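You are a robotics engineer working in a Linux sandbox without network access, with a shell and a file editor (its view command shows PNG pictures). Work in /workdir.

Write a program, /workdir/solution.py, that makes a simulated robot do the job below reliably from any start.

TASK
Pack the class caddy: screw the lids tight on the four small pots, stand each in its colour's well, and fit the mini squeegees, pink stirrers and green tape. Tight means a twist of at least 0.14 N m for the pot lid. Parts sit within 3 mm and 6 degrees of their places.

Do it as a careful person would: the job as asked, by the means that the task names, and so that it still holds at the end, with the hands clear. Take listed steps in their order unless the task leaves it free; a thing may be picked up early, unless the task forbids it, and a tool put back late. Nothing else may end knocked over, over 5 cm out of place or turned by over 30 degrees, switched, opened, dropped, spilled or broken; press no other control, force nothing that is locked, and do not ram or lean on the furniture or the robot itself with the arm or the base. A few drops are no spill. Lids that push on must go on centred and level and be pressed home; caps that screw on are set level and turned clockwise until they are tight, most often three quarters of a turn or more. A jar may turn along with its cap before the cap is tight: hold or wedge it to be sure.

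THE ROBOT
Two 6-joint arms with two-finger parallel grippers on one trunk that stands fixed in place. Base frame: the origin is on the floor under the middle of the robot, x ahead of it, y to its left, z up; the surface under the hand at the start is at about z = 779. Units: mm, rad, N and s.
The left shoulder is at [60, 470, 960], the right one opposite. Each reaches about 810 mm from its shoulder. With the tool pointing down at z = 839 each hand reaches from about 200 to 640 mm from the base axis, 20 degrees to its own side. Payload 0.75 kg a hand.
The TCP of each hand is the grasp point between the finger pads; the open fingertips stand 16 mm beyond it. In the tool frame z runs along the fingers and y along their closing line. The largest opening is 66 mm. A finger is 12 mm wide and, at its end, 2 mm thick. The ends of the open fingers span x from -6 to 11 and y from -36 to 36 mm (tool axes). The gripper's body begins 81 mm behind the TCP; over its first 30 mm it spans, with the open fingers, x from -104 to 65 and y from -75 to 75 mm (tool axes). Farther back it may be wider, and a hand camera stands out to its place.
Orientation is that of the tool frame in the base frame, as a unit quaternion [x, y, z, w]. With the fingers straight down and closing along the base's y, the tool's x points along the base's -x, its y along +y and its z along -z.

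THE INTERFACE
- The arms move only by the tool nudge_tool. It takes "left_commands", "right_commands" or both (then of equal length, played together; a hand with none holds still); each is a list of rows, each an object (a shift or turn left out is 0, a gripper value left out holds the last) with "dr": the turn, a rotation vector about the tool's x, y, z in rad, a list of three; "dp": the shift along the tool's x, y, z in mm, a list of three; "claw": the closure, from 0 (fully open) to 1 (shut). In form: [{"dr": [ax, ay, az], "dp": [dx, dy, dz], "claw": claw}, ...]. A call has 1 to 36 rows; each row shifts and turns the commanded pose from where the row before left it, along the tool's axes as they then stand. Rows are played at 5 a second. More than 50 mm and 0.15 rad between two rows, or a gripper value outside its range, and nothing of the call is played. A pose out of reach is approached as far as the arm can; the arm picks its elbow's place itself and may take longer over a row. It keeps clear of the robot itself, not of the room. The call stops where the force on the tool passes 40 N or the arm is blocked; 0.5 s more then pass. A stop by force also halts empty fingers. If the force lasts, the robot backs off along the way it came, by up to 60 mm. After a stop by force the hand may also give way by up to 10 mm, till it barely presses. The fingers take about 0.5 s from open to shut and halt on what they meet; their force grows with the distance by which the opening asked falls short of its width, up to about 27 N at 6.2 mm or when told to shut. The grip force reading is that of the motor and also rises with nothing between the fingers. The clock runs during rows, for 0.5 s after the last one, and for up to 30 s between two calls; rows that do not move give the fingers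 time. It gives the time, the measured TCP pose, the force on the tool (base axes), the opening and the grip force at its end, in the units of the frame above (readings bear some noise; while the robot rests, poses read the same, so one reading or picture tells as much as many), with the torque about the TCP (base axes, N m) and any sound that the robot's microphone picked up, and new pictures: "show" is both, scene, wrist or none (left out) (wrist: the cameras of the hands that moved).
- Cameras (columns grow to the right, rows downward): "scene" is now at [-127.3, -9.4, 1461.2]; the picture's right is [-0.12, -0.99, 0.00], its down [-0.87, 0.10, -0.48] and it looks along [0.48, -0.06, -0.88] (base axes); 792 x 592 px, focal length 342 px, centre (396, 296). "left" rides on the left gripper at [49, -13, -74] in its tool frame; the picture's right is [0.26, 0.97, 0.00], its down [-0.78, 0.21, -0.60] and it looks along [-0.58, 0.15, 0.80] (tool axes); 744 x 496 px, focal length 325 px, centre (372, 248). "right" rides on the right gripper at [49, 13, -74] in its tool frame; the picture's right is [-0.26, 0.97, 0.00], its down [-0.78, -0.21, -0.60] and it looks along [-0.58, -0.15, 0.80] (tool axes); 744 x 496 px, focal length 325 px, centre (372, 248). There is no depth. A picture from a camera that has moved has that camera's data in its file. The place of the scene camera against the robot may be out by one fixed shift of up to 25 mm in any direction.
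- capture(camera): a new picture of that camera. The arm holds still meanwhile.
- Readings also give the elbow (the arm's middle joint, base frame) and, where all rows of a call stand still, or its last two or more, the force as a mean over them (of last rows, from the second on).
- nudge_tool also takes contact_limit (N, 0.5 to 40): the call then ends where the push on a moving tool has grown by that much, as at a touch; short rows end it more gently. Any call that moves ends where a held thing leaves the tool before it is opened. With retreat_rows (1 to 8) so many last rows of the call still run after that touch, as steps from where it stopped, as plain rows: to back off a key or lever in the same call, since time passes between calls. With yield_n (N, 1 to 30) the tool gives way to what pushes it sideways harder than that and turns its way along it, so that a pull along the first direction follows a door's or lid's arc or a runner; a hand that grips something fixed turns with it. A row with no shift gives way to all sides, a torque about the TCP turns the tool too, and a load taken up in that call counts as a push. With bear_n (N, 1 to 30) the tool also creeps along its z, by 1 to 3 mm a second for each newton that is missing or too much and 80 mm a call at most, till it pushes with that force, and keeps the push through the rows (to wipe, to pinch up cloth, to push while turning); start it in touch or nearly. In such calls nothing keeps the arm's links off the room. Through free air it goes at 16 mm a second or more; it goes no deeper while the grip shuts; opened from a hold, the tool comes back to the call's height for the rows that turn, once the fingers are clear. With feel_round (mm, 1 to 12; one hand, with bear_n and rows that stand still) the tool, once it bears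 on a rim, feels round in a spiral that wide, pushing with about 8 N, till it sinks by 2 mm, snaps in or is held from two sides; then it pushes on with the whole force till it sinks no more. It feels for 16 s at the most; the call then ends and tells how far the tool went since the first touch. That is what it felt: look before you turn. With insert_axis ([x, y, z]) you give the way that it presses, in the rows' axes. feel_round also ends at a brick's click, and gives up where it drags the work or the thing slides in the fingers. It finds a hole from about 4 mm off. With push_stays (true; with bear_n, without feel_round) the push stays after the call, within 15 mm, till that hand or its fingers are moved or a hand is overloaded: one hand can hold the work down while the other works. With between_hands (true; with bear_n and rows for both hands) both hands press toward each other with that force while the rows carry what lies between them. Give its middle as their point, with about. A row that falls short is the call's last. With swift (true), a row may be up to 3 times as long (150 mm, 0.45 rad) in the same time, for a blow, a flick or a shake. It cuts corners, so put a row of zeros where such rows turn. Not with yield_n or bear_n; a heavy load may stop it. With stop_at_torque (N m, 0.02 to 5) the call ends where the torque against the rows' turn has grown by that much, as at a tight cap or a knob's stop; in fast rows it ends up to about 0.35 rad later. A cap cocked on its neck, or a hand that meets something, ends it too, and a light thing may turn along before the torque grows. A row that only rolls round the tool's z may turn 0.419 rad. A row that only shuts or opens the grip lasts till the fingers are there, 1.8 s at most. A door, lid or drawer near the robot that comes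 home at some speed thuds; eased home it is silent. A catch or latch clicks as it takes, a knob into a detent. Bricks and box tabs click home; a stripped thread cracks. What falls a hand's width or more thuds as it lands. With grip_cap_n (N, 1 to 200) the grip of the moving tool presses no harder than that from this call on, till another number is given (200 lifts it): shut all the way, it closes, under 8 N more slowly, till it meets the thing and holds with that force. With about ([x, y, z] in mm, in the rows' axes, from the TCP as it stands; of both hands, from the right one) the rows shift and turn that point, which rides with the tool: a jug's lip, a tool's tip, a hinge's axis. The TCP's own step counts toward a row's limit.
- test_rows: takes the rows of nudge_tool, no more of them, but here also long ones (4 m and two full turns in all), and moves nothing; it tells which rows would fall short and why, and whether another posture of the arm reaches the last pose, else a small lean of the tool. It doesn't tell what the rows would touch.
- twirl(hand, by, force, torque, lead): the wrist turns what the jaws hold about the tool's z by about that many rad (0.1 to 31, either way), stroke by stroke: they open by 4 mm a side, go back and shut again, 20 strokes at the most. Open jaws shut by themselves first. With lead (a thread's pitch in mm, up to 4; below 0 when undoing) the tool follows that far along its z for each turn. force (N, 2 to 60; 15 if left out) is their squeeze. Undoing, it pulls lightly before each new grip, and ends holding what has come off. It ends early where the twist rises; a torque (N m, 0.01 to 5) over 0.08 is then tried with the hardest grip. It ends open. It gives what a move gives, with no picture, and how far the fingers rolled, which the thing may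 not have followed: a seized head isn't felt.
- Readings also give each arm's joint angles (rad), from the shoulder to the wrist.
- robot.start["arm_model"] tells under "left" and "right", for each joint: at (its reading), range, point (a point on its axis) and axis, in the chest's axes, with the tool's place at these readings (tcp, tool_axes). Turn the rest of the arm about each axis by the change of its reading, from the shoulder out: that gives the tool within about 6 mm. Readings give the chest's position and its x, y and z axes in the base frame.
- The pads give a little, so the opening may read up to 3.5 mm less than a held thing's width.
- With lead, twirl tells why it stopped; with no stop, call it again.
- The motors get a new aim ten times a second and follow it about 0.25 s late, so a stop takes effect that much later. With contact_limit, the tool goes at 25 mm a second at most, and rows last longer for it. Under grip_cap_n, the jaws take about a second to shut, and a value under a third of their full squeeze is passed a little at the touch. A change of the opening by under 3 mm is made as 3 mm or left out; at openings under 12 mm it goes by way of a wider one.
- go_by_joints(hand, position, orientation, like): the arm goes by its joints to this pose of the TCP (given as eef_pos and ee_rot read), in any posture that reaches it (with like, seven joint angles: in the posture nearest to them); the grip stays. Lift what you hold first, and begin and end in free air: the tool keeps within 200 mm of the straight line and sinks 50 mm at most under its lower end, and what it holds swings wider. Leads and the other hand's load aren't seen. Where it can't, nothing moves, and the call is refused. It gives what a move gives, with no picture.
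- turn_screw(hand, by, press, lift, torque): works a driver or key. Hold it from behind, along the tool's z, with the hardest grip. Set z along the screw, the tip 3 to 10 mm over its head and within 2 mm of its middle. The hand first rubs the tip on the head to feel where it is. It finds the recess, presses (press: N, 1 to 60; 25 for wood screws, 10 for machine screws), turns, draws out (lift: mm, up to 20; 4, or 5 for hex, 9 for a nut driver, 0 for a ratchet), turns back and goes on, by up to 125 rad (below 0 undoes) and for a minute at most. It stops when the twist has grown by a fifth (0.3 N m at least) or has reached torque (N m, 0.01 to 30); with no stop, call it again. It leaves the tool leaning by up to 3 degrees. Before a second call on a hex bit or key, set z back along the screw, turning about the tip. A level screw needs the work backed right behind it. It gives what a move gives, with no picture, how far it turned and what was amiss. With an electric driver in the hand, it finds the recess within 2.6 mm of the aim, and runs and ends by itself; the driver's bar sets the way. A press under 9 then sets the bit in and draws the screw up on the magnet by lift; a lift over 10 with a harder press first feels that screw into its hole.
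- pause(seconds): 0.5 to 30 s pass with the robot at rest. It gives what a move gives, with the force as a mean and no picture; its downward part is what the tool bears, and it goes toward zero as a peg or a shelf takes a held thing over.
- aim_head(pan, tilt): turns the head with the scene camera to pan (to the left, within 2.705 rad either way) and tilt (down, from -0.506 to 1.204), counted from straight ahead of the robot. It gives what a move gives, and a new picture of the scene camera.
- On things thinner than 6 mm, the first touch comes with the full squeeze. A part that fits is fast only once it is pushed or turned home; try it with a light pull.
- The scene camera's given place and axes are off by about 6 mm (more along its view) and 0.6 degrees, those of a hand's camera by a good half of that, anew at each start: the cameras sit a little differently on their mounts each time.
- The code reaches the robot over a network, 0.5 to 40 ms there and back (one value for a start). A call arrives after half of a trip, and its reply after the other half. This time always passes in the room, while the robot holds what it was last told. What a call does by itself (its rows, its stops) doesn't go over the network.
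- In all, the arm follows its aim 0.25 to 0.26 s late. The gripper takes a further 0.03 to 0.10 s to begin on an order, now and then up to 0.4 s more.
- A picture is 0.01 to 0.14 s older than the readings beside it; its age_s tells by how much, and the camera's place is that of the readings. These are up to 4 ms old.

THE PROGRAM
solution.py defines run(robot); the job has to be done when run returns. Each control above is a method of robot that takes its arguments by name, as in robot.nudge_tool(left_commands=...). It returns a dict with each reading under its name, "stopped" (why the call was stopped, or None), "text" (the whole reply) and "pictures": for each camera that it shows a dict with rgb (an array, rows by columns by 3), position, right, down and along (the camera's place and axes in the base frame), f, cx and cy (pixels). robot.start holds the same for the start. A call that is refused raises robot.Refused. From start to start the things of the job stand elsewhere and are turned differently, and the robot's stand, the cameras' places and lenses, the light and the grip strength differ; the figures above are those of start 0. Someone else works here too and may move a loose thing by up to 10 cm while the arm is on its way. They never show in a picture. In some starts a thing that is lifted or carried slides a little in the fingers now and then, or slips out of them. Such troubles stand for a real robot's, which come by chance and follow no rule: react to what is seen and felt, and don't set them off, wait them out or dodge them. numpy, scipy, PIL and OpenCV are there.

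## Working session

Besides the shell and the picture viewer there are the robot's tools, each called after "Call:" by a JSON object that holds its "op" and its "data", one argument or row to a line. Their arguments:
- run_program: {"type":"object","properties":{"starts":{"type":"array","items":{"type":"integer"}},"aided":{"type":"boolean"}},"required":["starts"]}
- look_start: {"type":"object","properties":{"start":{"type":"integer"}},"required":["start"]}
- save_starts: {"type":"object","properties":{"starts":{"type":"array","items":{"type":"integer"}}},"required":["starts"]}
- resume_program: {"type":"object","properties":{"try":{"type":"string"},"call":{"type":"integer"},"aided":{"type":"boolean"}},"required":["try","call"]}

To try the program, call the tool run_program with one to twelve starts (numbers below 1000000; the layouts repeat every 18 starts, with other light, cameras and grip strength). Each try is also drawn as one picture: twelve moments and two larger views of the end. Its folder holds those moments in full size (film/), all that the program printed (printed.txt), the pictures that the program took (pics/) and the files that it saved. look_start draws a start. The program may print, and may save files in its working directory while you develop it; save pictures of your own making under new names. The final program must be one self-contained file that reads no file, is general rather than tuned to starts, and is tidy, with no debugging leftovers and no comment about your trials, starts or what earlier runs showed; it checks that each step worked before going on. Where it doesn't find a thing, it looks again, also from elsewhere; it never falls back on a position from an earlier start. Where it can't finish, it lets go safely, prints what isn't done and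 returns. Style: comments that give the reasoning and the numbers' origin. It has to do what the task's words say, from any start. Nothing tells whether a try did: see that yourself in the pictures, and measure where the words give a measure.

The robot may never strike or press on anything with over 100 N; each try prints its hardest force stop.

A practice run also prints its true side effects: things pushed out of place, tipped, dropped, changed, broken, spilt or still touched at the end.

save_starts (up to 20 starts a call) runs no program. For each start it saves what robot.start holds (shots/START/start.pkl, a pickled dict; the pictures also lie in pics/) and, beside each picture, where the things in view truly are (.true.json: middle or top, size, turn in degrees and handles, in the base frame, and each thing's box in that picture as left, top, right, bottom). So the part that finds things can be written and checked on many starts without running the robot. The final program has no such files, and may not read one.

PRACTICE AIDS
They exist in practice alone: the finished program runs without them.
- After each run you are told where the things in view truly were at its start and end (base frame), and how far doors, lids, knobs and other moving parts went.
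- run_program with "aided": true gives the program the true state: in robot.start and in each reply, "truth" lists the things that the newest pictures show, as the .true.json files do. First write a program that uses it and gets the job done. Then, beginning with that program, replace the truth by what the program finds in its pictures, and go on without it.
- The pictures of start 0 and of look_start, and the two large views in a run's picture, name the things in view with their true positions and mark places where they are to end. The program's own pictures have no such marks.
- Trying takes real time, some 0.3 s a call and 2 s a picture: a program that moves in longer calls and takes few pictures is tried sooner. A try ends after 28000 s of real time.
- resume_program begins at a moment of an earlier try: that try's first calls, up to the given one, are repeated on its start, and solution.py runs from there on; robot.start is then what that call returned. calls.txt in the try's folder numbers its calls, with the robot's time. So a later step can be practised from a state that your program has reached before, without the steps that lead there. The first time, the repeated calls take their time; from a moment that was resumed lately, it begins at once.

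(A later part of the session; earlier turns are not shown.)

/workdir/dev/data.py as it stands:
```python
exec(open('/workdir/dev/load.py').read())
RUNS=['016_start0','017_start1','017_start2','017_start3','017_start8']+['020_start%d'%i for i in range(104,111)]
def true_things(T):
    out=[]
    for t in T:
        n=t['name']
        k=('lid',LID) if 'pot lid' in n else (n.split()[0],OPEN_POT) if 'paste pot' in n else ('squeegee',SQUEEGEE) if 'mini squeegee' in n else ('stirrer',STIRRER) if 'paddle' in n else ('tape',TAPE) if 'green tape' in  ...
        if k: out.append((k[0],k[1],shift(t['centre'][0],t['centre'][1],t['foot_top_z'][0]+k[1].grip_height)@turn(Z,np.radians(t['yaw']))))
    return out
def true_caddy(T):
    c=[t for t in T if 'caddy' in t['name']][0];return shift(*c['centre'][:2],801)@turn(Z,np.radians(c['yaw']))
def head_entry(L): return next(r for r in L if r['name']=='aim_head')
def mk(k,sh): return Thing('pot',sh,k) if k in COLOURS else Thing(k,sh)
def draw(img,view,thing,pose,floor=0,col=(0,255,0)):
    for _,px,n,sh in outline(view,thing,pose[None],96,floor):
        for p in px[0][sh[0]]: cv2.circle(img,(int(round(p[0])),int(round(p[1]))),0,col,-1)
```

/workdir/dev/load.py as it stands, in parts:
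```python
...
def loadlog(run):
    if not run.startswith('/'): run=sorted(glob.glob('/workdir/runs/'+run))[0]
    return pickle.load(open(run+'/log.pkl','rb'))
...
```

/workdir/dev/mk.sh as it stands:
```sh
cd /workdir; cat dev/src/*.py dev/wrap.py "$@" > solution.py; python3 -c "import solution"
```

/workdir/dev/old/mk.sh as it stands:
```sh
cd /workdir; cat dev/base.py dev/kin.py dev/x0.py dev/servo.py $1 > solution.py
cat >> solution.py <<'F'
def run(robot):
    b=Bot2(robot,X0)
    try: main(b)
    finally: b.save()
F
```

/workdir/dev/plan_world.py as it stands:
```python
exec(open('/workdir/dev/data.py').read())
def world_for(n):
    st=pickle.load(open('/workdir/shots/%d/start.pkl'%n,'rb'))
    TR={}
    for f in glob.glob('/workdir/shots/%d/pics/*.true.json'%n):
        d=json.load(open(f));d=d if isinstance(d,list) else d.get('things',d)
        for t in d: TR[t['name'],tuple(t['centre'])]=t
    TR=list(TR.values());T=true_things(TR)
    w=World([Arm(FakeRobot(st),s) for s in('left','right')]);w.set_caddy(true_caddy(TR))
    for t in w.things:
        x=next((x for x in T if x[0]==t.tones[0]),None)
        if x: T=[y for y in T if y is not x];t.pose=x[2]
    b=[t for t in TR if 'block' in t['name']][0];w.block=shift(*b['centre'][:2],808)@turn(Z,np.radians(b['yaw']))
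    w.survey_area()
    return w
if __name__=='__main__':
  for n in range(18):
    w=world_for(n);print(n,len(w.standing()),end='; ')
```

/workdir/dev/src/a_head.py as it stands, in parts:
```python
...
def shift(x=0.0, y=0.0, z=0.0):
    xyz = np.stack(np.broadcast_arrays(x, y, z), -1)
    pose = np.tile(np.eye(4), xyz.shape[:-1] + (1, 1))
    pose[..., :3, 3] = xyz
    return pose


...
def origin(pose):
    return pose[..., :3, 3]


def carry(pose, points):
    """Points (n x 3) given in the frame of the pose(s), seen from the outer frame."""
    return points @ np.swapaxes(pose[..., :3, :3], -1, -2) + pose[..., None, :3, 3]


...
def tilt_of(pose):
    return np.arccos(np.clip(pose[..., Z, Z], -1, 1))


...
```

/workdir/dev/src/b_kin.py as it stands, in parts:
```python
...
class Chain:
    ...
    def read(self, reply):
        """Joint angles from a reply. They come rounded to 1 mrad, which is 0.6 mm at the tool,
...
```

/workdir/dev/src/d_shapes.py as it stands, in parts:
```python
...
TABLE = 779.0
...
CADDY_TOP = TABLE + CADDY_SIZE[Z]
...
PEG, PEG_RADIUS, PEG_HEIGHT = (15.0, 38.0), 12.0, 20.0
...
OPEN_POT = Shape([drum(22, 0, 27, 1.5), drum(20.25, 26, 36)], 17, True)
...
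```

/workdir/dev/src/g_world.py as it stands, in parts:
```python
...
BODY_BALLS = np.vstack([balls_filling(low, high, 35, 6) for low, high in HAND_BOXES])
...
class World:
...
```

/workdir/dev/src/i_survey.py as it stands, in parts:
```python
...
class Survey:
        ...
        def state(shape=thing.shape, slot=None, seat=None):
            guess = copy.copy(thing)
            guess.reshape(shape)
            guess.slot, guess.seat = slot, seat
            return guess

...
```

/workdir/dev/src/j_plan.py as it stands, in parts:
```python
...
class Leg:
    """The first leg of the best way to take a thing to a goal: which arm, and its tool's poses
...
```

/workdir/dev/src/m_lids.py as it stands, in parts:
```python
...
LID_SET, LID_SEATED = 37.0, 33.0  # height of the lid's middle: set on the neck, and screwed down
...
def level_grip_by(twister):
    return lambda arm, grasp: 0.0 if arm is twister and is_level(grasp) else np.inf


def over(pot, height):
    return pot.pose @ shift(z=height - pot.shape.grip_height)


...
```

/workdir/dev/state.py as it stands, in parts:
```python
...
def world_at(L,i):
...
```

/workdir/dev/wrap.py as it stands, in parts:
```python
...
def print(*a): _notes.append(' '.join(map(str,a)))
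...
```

```bash
cd /workdir; sh dev/mk.sh; cat > /tmp/t3.py <<'E'
src=open('/workdir/dev/plan_world.py').read().split("if __name__")[0]
exec(src)
import sys
say=lambda *a:None
bd=World.backdrop
for n in range(int(sys.argv[1]),18,2):
    w=world_for(n);out=[]
    for b in (lambda self:[],bd):
        World.backdrop=b;row=[]
        def c(*a):
            try: return Leg(w,*a).cost
            except Setback: return np.inf
        for pot in w.pots: row.append(c(pot,w.caddy@shift(y=-150,z=TABLE-CADDY_TOP+OPEN_POT.grip_height),TABLE,any_grip))
        for lid in w.lids: row.append(c(lid,shift(380,150,TABLE+LID_SET),TABLE,level_grip_by(w.arms[0])))
        for ts in w.squeegees,w.stirrers,[w.tape]:
            for t,s in zip(ts,ts[0].seats):
                rise=shift(z=PEG_HEIGHT/3*(t is w.tape))
                row.append(c(t,w.caddy@s@rise,CADDY_TOP,partial(lean_cost,t.shape)))
        out.append(row)
    out=np.array(out);print(n,'far',bd(w)[0].__dict__.get('low',''),np.round(out[0]).tolist(),'diff',np.nan_to_num(np.round(out[1]-out[0],1),posinf=999).tolist(),flush=True)
E
(python3 /tmp/t3.py 0 > /tmp/o0 2>&1 &  python3 /tmp/t3.py 1 > /tmp/o1 2>&1; wait); cat /tmp/o0 /tmp/o1 | cut -c1-260
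```

```text
0 far  [0.0, 0.0, 0.0, 0.0, 0.0, 0.0, 0.0, 9.0, 15.0, 38.0, 1.0, 0.0, 1.0] diff [0.0, 0.0, 0.0, 0.0, 0.0, 0.0, 0.0, 0.0, 0.0, 0.0, 0.0, 0.0, 0.0]
2 far  [0.0, 0.0, 0.0, 0.0, 0.0, 0.0, 8.0, 11.0, 15.0, 25.0, 16.0, 1.0, 3.0] diff [0.0, 0.0, 0.0, 0.0, 0.0, 0.0, 0.0, 0.0, 0.0, 0.0, 0.0, 0.0, 0.0]
4 far  [0.0, 2.0, 2.0, 2.0, 0.0, 9.0, 11.0, 14.0, 19.0, 28.0, 0.0, 0.0, 1.0] diff [0.0, 0.0, 0.0, 0.0, 0.0, 0.0, 0.0, 0.0, 0.0, 0.0, 0.0, 0.0, 0.0]
6 far  [0.0, 0.0, 0.0, 0.0, 10.0, 0.0, 9.0, 10.0, 17.0, 41.0, 19.0, 16.0, 2.0] diff [0.0, 0.0, 0.0, 0.0, 0.0, 0.0, 0.0, 0.0, 0.0, 0.0, 0.0, 0.0, 0.0]
/tmp/t3.py:20: RuntimeWarning: invalid value encountered in subtract
  out=np.array(out);print(n,'far',bd(w)[0].__dict__.get('low',''),np.round(out[0]).tolist(),'diff',np.nan_to_num(np.round(out[1]-out[0],1),posinf=999).tolist(),flush=True)
8 far  [3.0, 4.0, 3.0, 3.0, 0.0, 12.0, 18.0, 19.0, 20.0, inf, 23.0, 5.0, 15.0] diff [0.0, 0.0, 0.0, 0.0, 0.0, 0.0, 0.0, 0.0, 0.0, 0.0, 0.0, 0.0, 0.0]
10 far  [0.0, 0.0, 0.0, 0.0, 0.0, 0.0, 9.0, 11.0, 14.0, 23.0, 17.0, 1.0, 1.0] diff [0.0, 0.0, 0.0, 0.0, 0.0, 0.0, 0.0, 0.0, 0.0, 0.0, 0.0, 0.0, 0.0]
12 far  [8.0, 7.0, 0.0, 2.0, 11.0, 7.0, 12.0, 12.0, 2.0, 4.0, 0.0, 0.0, 0.0] diff [0.0, 0.0, 0.0, 0.0, 0.0, 0.0, 0.0, 0.0, 0.0, 0.0, 0.0, 0.0, 0.0]
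14 far  [0.0, 0.0, 0.0, 0.0, 0.0, 0.0, 14.0, 0.0, 18.0, 25.0, 0.0, 0.0, 0.0] diff [0.0, 0.0, 0.0, 0.0, 0.0, 0.0, 0.0, 0.0, 0.0, 0.0, 0.0, 0.0, 0.0]
16 far  [0.0, 0.0, 0.0, 0.0, 0.0, 0.0, 9.0, 10.0, 16.0, 37.0, 17.0, 1.0, 3.0] diff [0.0, 0.0, 0.0, 0.0, 0.0, 0.0, 0.0, 0.0, 0.0, 0.0, 0.0, 0.0, 0.2]
1 far  [0.0, 0.0, 0.0, 0.0, 0.0, 14.0, 14.0, 14.0, 5.0, 1.0, 0.0, 0.0, 0.0] diff [0.0, 0.0, 0.0, 0.0, 0.0, 0.0, 0.0, 0.0, 0.0, 0.0, 0.0, 0.0, 0.0]
3 far  [5.0, 16.0, 14.0, 18.0, 3.0, 12.0, 12.0, 12.0, 7.0, 24.0, 0.0, 0.0, 0.0] diff [0.0, 0.0, 0.0, 0.0, 0.0, 0.0, 0.0, 0.0, 0.0, 0.0, 0.0, 0.0, 0.0]
5 far  [0.0, 0.0, 0.0, 0.0, 0.0, 0.0, 0.0, 10.0, 18.0, 38.0, 0.0, 0.0, 1.0] diff [0.0, 0.0, 0.0, 0.0, 0.0, 0.0, 0.0, 0.0, 0.0, 0.0, 0.0, 0.0, 0.0]
7 far  [2.0, 2.0, 2.0, 2.0, 2.0, 8.0, 8.0, 8.0, 14.0, 33.0, 1.0, 1.0, 1.0] diff [0.0, 0.0, 0.0, 0.0, 0.0, 0.0, 0.0, 0.0, 0.0, 0.0, 0.0, 0.0, 0.0]
9 far  [0.0, 0.0, 0.0, 1.0, 0.0, 13.0, 23.0, 23.0, 19.0, 26.0, 17.0, 3.0, 4.0] diff [0.0, 0.0, 0.0, 0.0, 0.0, 0.0, 0.0, 0.0, 0.0, 0.0, 0.0, 0.0, 0.0]
11 far  [1.0, 1.0, 2.0, 1.0, 0.0, 1.0, 12.0, 12.0, 17.0, 21.0, 0.0, 0.0, 1.0] diff [0.0, 0.0, 0.0, 0.0, 0.0, 0.0, 0.0, 0.0, 0.0, 0.0, 0.0, 0.0, 0.0]
13 far  [0.0, 0.0, 0.0, 0.0, 2.0, 14.0, 14.0, 14.0, 16.0, 27.0, 0.0, 0.0, 0.0] diff [0.0, 0.0, 0.0, 0.0, 0.0, 0.0, 0.0, 0.0, 0.0, 0.0, 0.0, 0.0, 0.0]
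15 far  [0.0, 0.0, 0.0, 1.0, 0.0, 9.0, 9.0, 9.0, 15.0, 23.0, 1.0, 1.0, 1.0] diff [0.0, 0.0, 0.0, 0.1, 0.0, 0.0, 0.0, 0.0, 0.0, 0.0, 0.0, 0.0, 0.0]
17 far  [0.0, 0.0, 0.0, 1.0, 0.0, 0.0, 8.0, 0.0, 15.0, 24.0, 2.0, 1.0, 2.0] diff [0.0, 0.0, 0.0, 0.0, 0.0, 0.0, 0.0, 0.0, 0.0, 0.0, 0.0, 0.0, 0.0]
```

```bash
cd /workdir; cat > /tmp/t4.py <<'E'
exec(open('/workdir/dev/plan_world.py').read().split("if __name__")[0])
say=lambda *a:None
bd=World.backdrop
w=world_for(1)
lid=min(w.lids,key=lambda l:origin(l.pose)[1]);pot=w.pots[3]
for l in w.lids:
    if l is not lid: l.pose=None
def show(tag):
    for arm in w.arms:
        try: leg=Leg(w,lid,over(pot,LID_SET),TABLE,level_grip_by(arm))
        except Setback as e: print(e);continue
        c=carry(leg.pick,BODY_BALLS[:,:3]);print(tag,arm.side,leg.arm.side,round(leg.cost,1),'tilt',round(np.degrees(np.pi-tilt_of(leg.pick))),'low',c[np.argmin(c[:,2]-BODY_BALLS[:,3])].round(),leg.is_last)
    return leg
World.backdrop=lambda s:[];leg=show('without')
for i in range(3):
    leg.arm.snags.append(leg.pick);leg=show('snag%d'%i)
leg.arm.snags.clear()
World.backdrop=bd;show('with')
E
python3 /tmp/t4.py
```

```text
without left right 9.8 tilt 0 low [ 440. -449.  885.] False
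no grip takes the lid to its place
snag0 left right 9.8 tilt 0 low [ 491. -429.  885.] False
no grip takes the lid to its place
snag1 left right 9.9 tilt 7 low [ 443. -461.  890.] False
no grip takes the lid to its place
snag2 left right 9.9 tilt 7 low [ 398. -438.  890.] False
no grip takes the lid to its place
with left right 9.8 tilt 0 low [ 440. -449.  885.] False
no grip takes the lid to its place
```

```bash
cd /workdir; cat dev/state.py; cat dev/load.py | head -40
```

```text
# rebuilds the program's world at a call of a logged run
__name__='x'
exec(open('/workdir/dev/see.py').read())
say=print
def world_at(L,i):
    r=L[i];w=World([arm_at(L,i,s) for s in('left','right')]);nxt=L[min(i+1,len(L)-1)]
    w.caddy,w.block=r['world']['caddy'],r['world']['block']
    n=sum(k=='lid' for k,*_ in r['world']['things']);w.lids=w.lids[:n]
    for t,(k,c,shut,pose,grasp,seat) in zip(w.things,r['world']['things']):
        if shut: t.shape,t.tones=SHUT_POT,[c,'lid']
        t.pose,t.grasp,t.seat=pose,grasp,seat
        if t.slot is not None and (pose is None or grasp is not None or apart(pose,w.block@t.slot)>8): t.slot=None
        if grasp is not None:
            a=min(w.arms,key=lambda a:abs(a.width-t.shape.width+1.2));a.load=t
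    j=next(k for k,x in enumerate(L) if 'world' in x and x['world']['things'][0][3] is not None)
    if j<i-1:
        w0=world_at(L,j+0) if j!=i else w
        w.area=w0.area
    else: w.survey_area()
    return w
import glob,pickle,sys,time,json,os
for _f in sorted(glob.glob(''+os.environ.get('SRC','/workdir/dev/src')+'/*.py')): exec(compile(open(_f).read(),_f,'exec'))
np.set_printoptions(precision=2,suppress=True,linewidth=200)
def montage(T,cols,name='/tmp/ov.png',sc=1):
    T=[cv2.resize(t,None,fx=sc,fy=sc,interpolation=cv2.INTER_AREA if sc<1 else cv2.INTER_CUBIC) if sc!=1 else t for t in T]
    h,w=max(t.shape[0] for t in T),max(t.shape[1] for t in T)
    T=[cv2.copyMakeBorder(t,0,h-t.shape[0],0,w-t.shape[1],0) for t in T]
    while len(T)%cols: T.append(T[0]*0)
    cv2.imwrite(name,np.vstack([np.hstack(T[i:i+cols]) for i in range(0,len(T),cols)])[...,::-1])
def loadlog(run):
    if not run.startswith('/'): run=sorted(glob.glob('/workdir/runs/'+run))[0]
    return pickle.load(open(run+'/log.pkl','rb'))
def pic(r,c=None):
    p=dict(r['pictures'][c or next(iter(r['pictures']))]);p['rgb']=cv2.imdecode(p['jpg'],1);return p
class FakeRobot:
    def __init__(s,start): s.start=start
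def arm_at(log,i,side,errors_from=-1):
    a=Arm(FakeRobot(log[0]),side);j=i
    while 'left_eef_pos' not in log[j]: j-=1
    a.take_in(log[j]);a.set_errors(log[errors_from]['arms'][side]['errors']);return a

def view_at(log,i,errors_from=-1):
    side=next(iter(log[i]['pictures']));a=arm_at(log,i,side,errors_from);a.robot.capture=lambda camera:{'pictures':{side:pic(log[i])}};return a,hand_view(a)
```

```bash
cd /workdir; cat > /tmp/t4.py <<'E'
exec(open('/workdir/dev/state.py').read())
say=lambda *a:None
bd=World.backdrop
L=loadlog('056_start1');w=world_at(L,528)
lid=w.lids[0];pot=w.pots[3];print(origin(lid.pose),origin(w.block),w.area.max_bound)
def show(tag):
    for arm in w.arms[:1]:
        try: leg=Leg(w,lid,over(pot,LID_SET),TABLE,level_grip_by(arm))
        except Setback as e: print(e);continue
        c=carry(leg.pick,BODY_BALLS[:,:3]);print(tag,arm.side,leg.arm.side,round(leg.cost,1),'tilt',round(np.degrees(np.pi-tilt_of(leg.pick))),'low',c[np.argmin(c[:,2]-BODY_BALLS[:,3])].round(),leg.is_last)
    return leg
World.backdrop=lambda s:[];leg=show('without')
for i in range(5):
    leg.arm.snags.append(leg.pick);leg=show('snag%d'%i)
leg.arm.snags.clear()
World.backdrop=bd;show('with')
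E
python3 /tmp/t4.py
```

```text
[ 448. -396.  785.] [ 410.81 -290.09  808.  ] [574. 210.]
without left right 13.8 tilt 38 low [ 584. -434.  838.] False
snag0 left right 14.0 tilt 38 low [ 518. -519.  838.] False
snag1 left right 14.3 tilt 38 low [ 410. -532.  838.] False
snag2 left right 15.3 tilt 38 low [ 347. -495.  838.] False
snag3 left right 15.5 tilt 15 low [ 410. -463.  871.] False
snag4 left right 15.5 tilt 15 low [ 487. -462.  871.] False
with left right 13.9 tilt 38 low [ 547. -497.  838.] False
```

```bash
cd /workdir; cat dev/exp/drop.py dev/drops.py dev/wrap.py; sh dev/mk.sh dev/exp/drop.py
```

```text
_play=Arm.play
RNG=None;P_DROP=0.02
def play(self,rows):
    global RNG
    if RNG is None: RNG=np.random.default_rng(int(self.robot.start['left_eef_pos'][0]*10))
    st=[f.name for f in traceback.extract_stack()]
    carrying=self.load is not None and self.holds(self.load.shape) and ('travel' in st or 'pick' in st and 'slide' in st)
    if carrying and rows and 'dp' in rows[0] and RNG.random()<P_DROP*min(len(rows)+1,8):
        k=int(RNG.integers(len(rows)));rows=[dict(r) for r in rows[:k+1]][-36:] if k<36 else [dict(rows[0])]
        rows[-1]['claw']=max(0,1-(self.width+10)/OPEN);name=self.load.name
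        _play(self,rows);_play(self,[{'claw':1.0}]);self.aim_from_here()
        say('DROP',name,origin(self.pose).round());raise Setback('dropped')
    _play(self,rows)
Arm.play=play
import re
exec(open('/workdir/dev/data.py').read())
key={'lid':'pot lid','squeegee':'mini sq','stirrer':'paddle','tape':'green tape'}
for run in sorted(sum([glob.glob('/workdir/runs/'+g) for g in sys.argv[1:]],[])):
    L=loadlog(run);print('==',run[14:]);prev='';last=None;n=0
    for l in open(run+'/notes.txt'):
        l=l.rstrip();m=re.match(r'\[(\d+) \d+\] DROP (.*) \[(.*)\]',l);out=None
        if 'held thing left' in l and '!!' in l: out='  REAL slip '+l[5:16]
        if m:
            i=int(m[1]);p=np.array(m[3].split(),float);r=next((x for x in L[i:] if x['name']=='aim_head'),L[-1])
            ts=[t for t in r['truth'] if key.get(m[2],m[2].split()[0]+' paste') in t['name']];t=min(ts,key=lambda t:length(np.array(t['centre'][:2])-p[:2])) if ts else None
            out='%d DROP %s from %s %s -> %s'%(i,m[2],p.astype(int),L[i]['stack'][-6:-4],t and (np.array(t['centre']).astype(int),t['tilt']))
        elif 'SETBACK' in l and 'dropped' not in prev: out='     '+l.split()[0]+' '+prev.split(': ')[-1][:60]+' '+re.sub("[' ]",'',l.split('SETBACK')[1])[:40]
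        if out:
            k=re.sub(r'\[\d+','',out)
            if k==last: n+=1
            else:
                if n: print('          x',n+1)
                print(out.replace('array','').replace("'",''));n=0
            last=k
        prev=l


# ===== development only =====
import pickle, time as _time, traceback
np.set_printoptions(precision=2, suppress=True, linewidth=200)
import builtins
_notes=[]
def print(*a): _notes.append(' '.join(map(str,a)))
class Spy:
    def __init__(s,robot):
        s._r=robot; s.log=[]; s.start=robot.start; s.Refused=robot.Refused; s.world=None; s.notes=[]; s.last=robot.start
        s._add('start',{},robot.start)
    def _add(s,name,args,r):
        d={k:v for k,v in r.items() if k not in('pictures','text')}
        d['pictures']={c:{**{k:v for k,v in p.items() if k!='rgb'},'jpg':cv2.imencode('.png',p['rgb'],[cv2.IMWRITE_PNG_COMPRESSION,1])[1]} for c,p in r.get('pictures',{}).items()}
        d['more']=[l for l in r.get('text','').split('\n') if not l.startswith(('left_','right_','chest','head pan','time:','left joints','right joints'))]
        d['name']=name; d['args']={k:(len(v) if k.endswith('commands') else v) for k,v in args.items()}
        w=s.world
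        if w is not None:
            d['arms']={a.side:dict(q=a.q.copy(),aim_q=a.aim_q.copy(),errors=a.errors.copy(),width=a.width) for a in w.arms}
            d['world']=dict(caddy=w.caddy,block=w.block,things=[(t.kind,t.colour,t.shape is SHUT_POT,t.pose,t.grasp,t.seat) for t in w.things])
        d['stack']=[f.name for f in traceback.extract_stack()[:-2] if f.name not in('<module>','call')][-7:]
        s.log.append(d)
        if 'time' in r: s.last=r
        if r.get('stopped'): print('   !! call',len(s.log)-1,r['stopped'][:150])
        for l in d['more']:
            if 'thud' in l or 'crack' in l or 'sound' in l or 'click' in l: print('   !! call',len(s.log)-1,l[:150])
    def __getattr__(s,name):
        def call(**k):
            r=getattr(s._r,name)(**k); s._add(name,k,r); return r
        return call
SPY=None
_winit=World.__init__
def _w(self,arms): _winit(self,arms); SPY.world=self
World.__init__=_w
def truth(name,r=None): return [t for t in (r or SPY.last).get('truth',[]) if name in t['name']]
def say(*a): print('[%d %.0f]'%(len(SPY.log)-1,SPY.last['time']),*a)
_run=globals().get('run')
def run(robot):
    global SPY
    SPY=Spy(robot); t=_time.process_time()
    try: (globals().get('main') or _run)(SPY)
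    finally:
        pickle.dump(SPY.log,open('log.pkl','wb')); say('end; cpu %.0f'%(_time.process_time()-t),'pictures',sum(len(d['pictures']) for d in SPY.log))
        open('notes.txt','w').write('\n'.join(_notes)+'\n'); builtins.print('setbacks',sum('SETBACK' in n for n in _notes),'not done',sum('Not done' in n for n in _notes))
def fill_from_truth(w,T):
    P=lambda t,z:shift(t['centre'][0],t['centre'][1],z)@turn(Z,np.radians(t['yaw']))
    for kind,L in(('pot lid',w.lids),('squeegee',w.squeegees),('stirrer',w.stirrers),('tape',[w.tape])):
        for x,t in zip(L,[t for t in T if kind in t['name']]): x.pose=P(t,t['centre'][2]-t['size'][2]/2+x.shape.grip_height)
    for x in w.pots:
        for t in T:
            if x.colour+' paste' in t['name']: x.pose=P(t,TABLE+17)
    for t in T:
        if 'block' in t['name']: w.block=P(t,808)
```

Call:
{"op": "run_program", "data": {
  "starts": [1,9,10,13,15,16,17,7],
  "aided": true
}}

```text
start 1: the program ran to its end; ended at 1249 s after 829 calls; force stops 0; side effects: none; picture: runs/057_start1/film.png
truly, at the start (base frame, mm): class caddy middle [465.0, -65.0, 800.0], turned -90.0 degrees; red paste pot middle [334.0, 108.0, 797.0], turned -61.0 degrees; yellow paste pot middle [480.0, 191.0, 797.0], turned -166.0 degrees; white paste pot middle [347.0, 184.0, 797.0], turned 91.0 degrees; blue paste pot middle [461.0, 118.0, 797.0], turned -71.0 degrees; mini squeegee middle [383.0, -259.0, 810.0], turned -94.0 degrees; paddle stirrer middle [379.0, -316.0, 826.0], turned -94.0 degrees; mini squeegee middle [433.0, -263.0, 810.0], turned -94.0 degrees; paddle stirrer middle [428.0, -320.0, 826.0], turned -94.0 degrees; green tape roll middle [547.0, -300.0, 787.0], turned 97.0 degrees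; pot lid middle [315.0, 6.0, 785.0], turned 123.0 degrees; pot lid middle [331.0, -160.0, 785.0], turned -115.0 degrees; pot lid middle [305.0, -301.0, 785.0], turned 82.0 degrees; pot lid middle [449.0, -395.0, 785.0], turned -136.0 degrees; drying block middle [406.0, -285.0, 793.0], turned -94.0 degrees
truly, at the end (base frame, mm): class caddy middle [465.0, -65.0, 800.0], turned -90.0 degrees; red paste pot middle [438.0, 25.0, 804.0], turned 59.0 degrees; yellow paste pot middle [438.0, -34.0, 804.0], turned -83.0 degrees; white paste pot middle [438.0, -95.0, 804.0], turned -19.0 degrees; blue paste pot middle [438.0, -155.0, 804.0], turned 141.0 degrees; mini squeegee middle [503.0, 30.0, 812.0], turned -89.0 degrees; paddle stirrer middle [503.0, -133.0, 828.0], turned -90.0 degrees; mini squeegee middle [503.0, -20.0, 812.0], turned 90.0 degrees; paddle stirrer middle [504.0, -168.0, 828.0], turned -90.0 degrees; green tape roll middle [491.0, -80.0, 821.0], turned -136.0 degrees; pot lid middle [438.0, 25.0, 819.0], turned -85.0 degrees; pot lid middle [438.0, -95.0, 819.0], turned -73.0 degrees; pot lid middle [438.0, -34.0, 819.0], turned -166.0 degrees; pot lid middle [438.0, -155.0, 819.0], turned 112.0 degrees; drying block middle [405.0, -286.0, 793.0], turned -94.0 degrees
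setbacks 13 not done 1

start 9: the program ran to its end; ended at 1640 s after 1076 calls; force stops 0; side effects: none; picture: runs/057_start9/film.png
truly, at the start (base frame, mm): class caddy middle [548.0, 31.0, 800.0], turned -91.0 degrees; red paste pot middle [403.0, 175.0, 797.0], turned 177.0 degrees; yellow paste pot middle [503.0, 228.0, 797.0], turned 4.0 degrees; white paste pot middle [418.0, 253.0, 797.0], turned -50.0 degrees; blue paste pot middle [601.0, 219.0, 797.0], turned 52.0 degrees; mini squeegee middle [550.0, -148.0, 810.0], turned -100.0 degrees; paddle stirrer middle [540.0, -204.0, 826.0], turned -100.0 degrees; mini squeegee middle [599.0, -156.0, 810.0], turned -100.0 degrees; paddle stirrer middle [589.0, -212.0, 826.0], turned -100.0 degrees; green tape roll middle [493.0, -371.0, 786.0], turned -127.0 degrees; pot lid middle [413.0, 87.0, 785.0], turned -106.0 degrees; pot lid middle [432.0, -14.0, 785.0], turned -166.0 degrees; pot lid middle [568.0, -365.0, 785.0], turned -169.0 degrees; pot lid middle [440.0, -159.0, 785.0], turned -104.0 degrees; drying block middle [570.0, -175.0, 793.0], turned -100.0 degrees
truly, at the end (base frame, mm): class caddy middle [533.0, 34.0, 800.0], turned -90.0 degrees; red paste pot middle [506.0, 124.0, 804.0], turned -59.0 degrees; yellow paste pot middle [506.0, 65.0, 804.0], turned -24.0 degrees; white paste pot middle [506.0, 4.0, 804.0], turned -162.0 degrees; blue paste pot middle [429.0, -148.0, 797.0], turned -8.0 degrees; mini squeegee middle [573.0, 129.0, 812.0], turned 89.0 degrees; paddle stirrer middle [571.0, -69.0, 828.0], turned -90.0 degrees; mini squeegee middle [572.0, 79.0, 812.0], turned -90.0 degrees; paddle stirrer middle [571.0, -34.0, 828.0], turned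 -89.0 degrees; green tape roll middle [572.0, 17.0, 808.0], turned -173.0 degrees; pot lid middle [506.0, 124.0, 819.0], turned 52.0 degrees; pot lid middle [461.0, -76.0, 798.0], turned -102.0 degrees; pot lid middle [506.0, 4.0, 819.0], turned -177.0 degrees; pot lid middle [506.0, 65.0, 819.0], turned -112.0 degrees; drying block middle [570.0, -176.0, 793.0], turned -100.0 degrees
setbacks 19 not done 1

start 10: the program ran to its end; ended at 1502 s after 1048 calls; force stops 0; side effects: none; picture: runs/057_start10/film.png
truly, at the start (base frame, mm): class caddy middle [530.0, 41.0, 800.0], turned -89.0 degrees; red paste pot middle [581.0, 291.0, 797.0], turned -41.0 degrees; yellow paste pot middle [428.0, 220.0, 797.0], turned 174.0 degrees; white paste pot middle [362.0, 304.0, 797.0], turned 106.0 degrees; blue paste pot middle [355.0, 211.0, 797.0], turned 72.0 degrees; mini squeegee middle [512.0, -176.0, 810.0], turned -103.0 degrees; paddle stirrer middle [500.0, -231.0, 826.0], turned -103.0 degrees; mini squeegee middle [561.0, -187.0, 810.0], turned -103.0 degrees; paddle stirrer middle [548.0, -242.0, 826.0], turned -103.0 degrees; green tape roll middle [410.0, 117.0, 786.0], turned 145.0 degrees; pot lid middle [337.0, 76.0, 785.0], turned -77.0 degrees; pot lid middle [494.0, 288.0, 785.0], turned 105.0 degrees; pot lid middle [393.0, -21.0, 785.0], turned 25.0 degrees; pot lid middle [381.0, -188.0, 785.0], turned -39.0 degrees; drying block middle [531.0, -205.0, 793.0], turned -103.0 degrees
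truly, at the end (base frame, mm): class caddy middle [515.0, 44.0, 800.0], turned -88.0 degrees; red paste pot middle [485.0, 133.0, 804.0], turned 61.0 degrees; yellow paste pot middle [487.0, 73.0, 804.0], turned 94.0 degrees; white paste pot middle [488.0, 14.0, 804.0], turned -38.0 degrees; blue paste pot middle [490.0, -47.0, 804.0], turned -177.0 degrees; mini squeegee middle [551.0, 139.0, 812.0], turned -88.0 degrees; paddle stirrer middle [522.0, -12.0, 808.0], turned -2.0 degrees; mini squeegee middle [552.0, 90.0, 812.0], turned -89.0 degrees; paddle stirrer middle [555.0, -24.0, 828.0], turned -88.0 degrees; green tape roll middle [553.0, 29.0, 808.0], turned 42.0 degrees; pot lid middle [485.0, 133.0, 819.0], turned 97.0 degrees; pot lid middle [487.0, 73.0, 819.0], turned 127.0 degrees; pot lid middle [488.0, 14.0, 819.0], turned -70.0 degrees; pot lid middle [490.0, -47.0, 819.0], turned 90.0 degrees; drying block middle [532.0, -207.0, 793.0], turned -100.0 degrees
setbacks 22 not done 1

start 13: the program ran to its end; ended at 1641 s after 1110 calls; force stops 0; side effects: none; picture: runs/057_start13/film.png
truly, at the start (base frame, mm): class caddy middle [483.0, -39.0, 800.0], turned -92.0 degrees; red paste pot middle [312.0, 125.0, 797.0], turned -12.0 degrees; yellow paste pot middle [465.0, 185.0, 797.0], turned -96.0 degrees; white paste pot middle [385.0, 154.0, 797.0], turned -158.0 degrees; blue paste pot middle [345.0, 33.0, 797.0], turned 48.0 degrees; mini squeegee middle [447.0, -223.0, 810.0], turned -104.0 degrees; paddle stirrer middle [434.0, -278.0, 826.0], turned -104.0 degrees; mini squeegee middle [496.0, -235.0, 810.0], turned -104.0 degrees; paddle stirrer middle [482.0, -290.0, 826.0], turned -104.0 degrees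; green tape roll middle [466.0, -411.0, 786.0], turned -62.0 degrees; pot lid middle [532.0, 172.0, 785.0], turned -4.0 degrees; pot lid middle [348.0, -339.0, 785.0], turned 24.0 degrees; pot lid middle [327.0, -90.0, 785.0], turned -39.0 degrees; pot lid middle [331.0, -265.0, 785.0], turned -96.0 degrees; drying block middle [466.0, -252.0, 793.0], turned -104.0 degrees
truly, at the end (base frame, mm): class caddy middle [484.0, -39.0, 800.0], turned -92.0 degrees; red paste pot middle [459.0, 52.0, 804.0], turned 140.0 degrees; yellow paste pot middle [457.0, -8.0, 804.0], turned -9.0 degrees; white paste pot middle [455.0, -67.0, 804.0], turned 75.0 degrees; blue paste pot middle [453.0, -127.0, 804.0], turned -72.0 degrees; mini squeegee middle [526.0, 55.0, 812.0], turned -92.0 degrees; paddle stirrer middle [518.0, -143.0, 828.0], turned 88.0 degrees; mini squeegee middle [522.0, 4.0, 812.0], turned -92.0 degrees; paddle stirrer middle [520.0, -108.0, 828.0], turned 88.0 degrees; green tape roll middle [521.0, -55.0, 808.0], turned 168.0 degrees; pot lid middle [459.0, 52.0, 819.0], turned 154.0 degrees; pot lid middle [455.0, -67.0, 819.0], turned 6.0 degrees; pot lid middle [457.0, -8.0, 819.0], turned 137.0 degrees; pot lid middle [453.0, -127.0, 819.0], turned 97.0 degrees; drying block middle [465.0, -253.0, 793.0], turned -103.0 degrees
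setbacks 22 not done 0

start 15: the program ran to its end; ended at 4454 s after 1861 calls; force stops 0; side effects: none; picture: runs/057_start15/film.png
truly, at the start (base frame, mm): class caddy middle [526.0, -11.0, 800.0], turned -91.0 degrees; red paste pot middle [454.0, 163.0, 797.0], turned -20.0 degrees; yellow paste pot middle [474.0, 242.0, 797.0], turned 145.0 degrees; white paste pot middle [365.0, 197.0, 797.0], turned -124.0 degrees; blue paste pot middle [580.0, 168.0, 797.0], turned -72.0 degrees; mini squeegee middle [470.0, -199.0, 810.0], turned -94.0 degrees; paddle stirrer middle [466.0, -256.0, 826.0], turned -94.0 degrees; mini squeegee middle [520.0, -203.0, 810.0], turned -94.0 degrees; paddle stirrer middle [516.0, -260.0, 826.0], turned -94.0 degrees; green tape roll middle [379.0, -246.0, 786.0], turned 89.0 degrees; pot lid middle [354.0, 8.0, 785.0], turned 11.0 degrees; pot lid middle [380.0, -169.0, 785.0], turned 17.0 degrees; pot lid middle [362.0, -84.0, 785.0], turned -102.0 degrees; pot lid middle [427.0, -336.0, 785.0], turned -143.0 degrees; drying block middle [493.0, -225.0, 793.0], turned -94.0 degrees
truly, at the end (base frame, mm): class caddy middle [527.0, -10.0, 800.0], turned -91.0 degrees; red paste pot middle [501.0, 81.0, 804.0], turned 86.0 degrees; yellow paste pot middle [495.0, -32.0, 817.0], turned -101.0 degrees; white paste pot middle [380.0, 45.0, 801.0], turned 102.0 degrees; blue paste pot middle [496.0, -100.0, 804.0], turned 54.0 degrees; mini squeegee middle [567.0, 84.0, 812.0], turned -91.0 degrees; paddle stirrer middle [604.0, -101.0, 797.0], turned -92.0 degrees; mini squeegee middle [566.0, 34.0, 812.0], turned -91.0 degrees; paddle stirrer middle [612.0, -147.0, 794.0], turned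 -125.0 degrees; green tape roll middle [565.0, -26.0, 808.0], turned -54.0 degrees; pot lid middle [501.0, 81.0, 819.0], turned -89.0 degrees; pot lid middle [496.0, -100.0, 819.0], turned -48.0 degrees; pot lid middle [395.0, 49.0, 801.0], turned 104.0 degrees; pot lid middle [500.0, -43.0, 808.0], turned 33.0 degrees; drying block middle [493.0, -225.0, 793.0], turned -94.0 degrees
setbacks 45 not done 4

start 16: the program ran to its end; ended at 1926 s after 1203 calls; force stops 0; side effects: none; picture: runs/057_start16/film.png
truly, at the start (base frame, mm): class caddy middle [476.0, 79.0, 800.0], turned -83.0 degrees; red paste pot middle [370.0, 267.0, 797.0], turned -97.0 degrees; yellow paste pot middle [482.0, 339.0, 797.0], turned 164.0 degrees; white paste pot middle [301.0, 188.0, 797.0], turned -140.0 degrees; blue paste pot middle [498.0, 262.0, 797.0], turned -72.0 degrees; mini squeegee middle [422.0, -102.0, 810.0], turned -86.0 degrees; paddle stirrer middle [425.0, -159.0, 826.0], turned -86.0 degrees; mini squeegee middle [472.0, -99.0, 810.0], turned -86.0 degrees; paddle stirrer middle [475.0, -155.0, 826.0], turned -86.0 degrees; green tape roll middle [458.0, -229.0, 786.0], turned 61.0 degrees; pot lid middle [345.0, 340.0, 785.0], turned 126.0 degrees; pot lid middle [303.0, 43.0, 785.0], turned -97.0 degrees; pot lid middle [350.0, -88.0, 785.0], turned -67.0 degrees; pot lid middle [332.0, -169.0, 785.0], turned 175.0 degrees; drying block middle [448.0, -124.0, 793.0], turned -86.0 degrees
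truly, at the end (base frame, mm): class caddy middle [438.0, 79.0, 800.0], turned -82.0 degrees; red paste pot middle [398.0, 164.0, 804.0], turned 2.0 degrees; yellow paste pot middle [406.0, 104.0, 804.0], turned -176.0 degrees; white paste pot middle [414.0, 45.0, 804.0], turned 115.0 degrees; blue paste pot middle [423.0, -15.0, 804.0], turned 172.0 degrees; mini squeegee middle [459.0, 95.0, 805.0], turned -59.0 degrees; paddle stirrer middle [490.0, -17.0, 828.0], turned -85.0 degrees; mini squeegee middle [463.0, 179.0, 812.0], turned -82.0 degrees; paddle stirrer middle [486.0, 17.0, 828.0], turned -82.0 degrees; green tape roll middle [478.0, 68.0, 814.0], turned -172.0 degrees; pot lid middle [406.0, 104.0, 819.0], turned 42.0 degrees; pot lid middle [398.0, 164.0, 819.0], turned 69.0 degrees; pot lid middle [414.0, 45.0, 819.0], turned 33.0 degrees; pot lid middle [423.0, -15.0, 819.0], turned -142.0 degrees; drying block middle [448.0, -125.0, 793.0], turned -85.0 degrees
setbacks 30 not done 1

start 17: the program ran to its end; ended at 1733 s after 1096 calls; force stops 0; side effects: none; picture: runs/057_start17/film.png
truly, at the start (base frame, mm): class caddy middle [520.0, 21.0, 800.0], turned -92.0 degrees; red paste pot middle [427.0, 199.0, 797.0], turned -115.0 degrees; yellow paste pot middle [411.0, 269.0, 797.0], turned 97.0 degrees; white paste pot middle [558.0, 289.0, 797.0], turned 140.0 degrees; blue paste pot middle [591.0, 192.0, 797.0], turned 87.0 degrees; mini squeegee middle [471.0, -199.0, 810.0], turned -88.0 degrees; paddle stirrer middle [473.0, -256.0, 826.0], turned -88.0 degrees; mini squeegee middle [521.0, -197.0, 810.0], turned -88.0 degrees; paddle stirrer middle [523.0, -254.0, 826.0], turned -88.0 degrees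; green tape roll middle [358.0, -304.0, 786.0], turned 122.0 degrees; pot lid middle [338.0, 171.0, 785.0], turned 105.0 degrees; pot lid middle [322.0, 278.0, 785.0], turned -67.0 degrees; pot lid middle [363.0, -48.0, 785.0], turned -76.0 degrees; pot lid middle [379.0, 71.0, 785.0], turned 151.0 degrees; drying block middle [497.0, -222.0, 793.0], turned -88.0 degrees
truly, at the end (base frame, mm): class caddy middle [493.0, 26.0, 800.0], turned -92.0 degrees; red paste pot middle [467.0, 116.0, 804.0], turned -18.0 degrees; yellow paste pot middle [465.0, 57.0, 804.0], turned 131.0 degrees; white paste pot middle [464.0, -3.0, 804.0], turned 36.0 degrees; blue paste pot middle [399.0, -6.0, 801.0], turned -103.0 degrees; mini squeegee middle [534.0, 119.0, 812.0], turned -92.0 degrees; paddle stirrer middle [528.0, -79.0, 828.0], turned -92.0 degrees; mini squeegee middle [532.0, 69.0, 812.0], turned 88.0 degrees; paddle stirrer middle [529.0, -44.0, 828.0], turned -95.0 degrees; green tape roll middle [530.0, 9.0, 808.0], turned -14.0 degrees; pot lid middle [467.0, 116.0, 819.0], turned 6.0 degrees; pot lid middle [465.0, 57.0, 819.0], turned 84.0 degrees; pot lid middle [464.0, -3.0, 819.0], turned -94.0 degrees; pot lid middle [414.0, -7.0, 802.0], turned 86.0 degrees; drying block middle [497.0, -222.0, 793.0], turned -88.0 degrees
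setbacks 29 not done 1

start 7: the program ran to its end; ended at 1684 s after 990 calls; force stops 0; side effects: none; picture: runs/057_start7/film.png
truly, at the start (base frame, mm): class caddy middle [546.0, -30.0, 800.0], turned -86.0 degrees; red paste pot middle [425.0, 93.0, 797.0], turned -73.0 degrees; yellow paste pot middle [357.0, 167.0, 797.0], turned -89.0 degrees; white paste pot middle [424.0, 202.0, 797.0], turned 164.0 degrees; blue paste pot middle [527.0, 167.0, 797.0], turned -111.0 degrees; mini squeegee middle [494.0, -213.0, 810.0], turned -81.0 degrees; paddle stirrer middle [503.0, -270.0, 826.0], turned -81.0 degrees; mini squeegee middle [544.0, -205.0, 810.0], turned -81.0 degrees; paddle stirrer middle [553.0, -262.0, 826.0], turned -81.0 degrees; green tape roll middle [321.0, -270.0, 786.0], turned 159.0 degrees; pot lid middle [391.0, -10.0, 785.0], turned 180.0 degrees; pot lid middle [398.0, -97.0, 785.0], turned -96.0 degrees; pot lid middle [422.0, -187.0, 785.0], turned 159.0 degrees; pot lid middle [473.0, -443.0, 785.0], turned 80.0 degrees; drying block middle [523.0, -233.0, 793.0], turned -81.0 degrees
truly, at the end (base frame, mm): class caddy middle [547.0, -29.0, 800.0], turned -86.0 degrees; red paste pot middle [514.0, 58.0, 804.0], turned 160.0 degrees; yellow paste pot middle [517.0, -2.0, 804.0], turned -157.0 degrees; white paste pot middle [521.0, -61.0, 804.0], turned -116.0 degrees; mini squeegee middle [579.0, 68.0, 812.0], turned -87.0 degrees; paddle stirrer middle [591.0, -130.0, 828.0], turned -86.0 degrees; mini squeegee middle [581.0, 18.0, 812.0], turned 94.0 degrees; paddle stirrer middle [588.0, -95.0, 828.0], turned -89.0 degrees; green tape roll middle [585.0, -43.0, 808.0], turned -65.0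 degrees; pot lid middle [514.0, 58.0, 819.0], turned 41.0 degrees; pot lid middle [517.0, -2.0, 819.0], turned -39.0 degrees; pot lid middle [521.0, -61.0, 819.0], turned 96.0 degrees; pot lid middle [513.0, -122.0, 825.0], turned -6.0 degrees; drying block middle [523.0, -233.0, 793.0], turned -81.0 degrees
setbacks 19 not done 1
```

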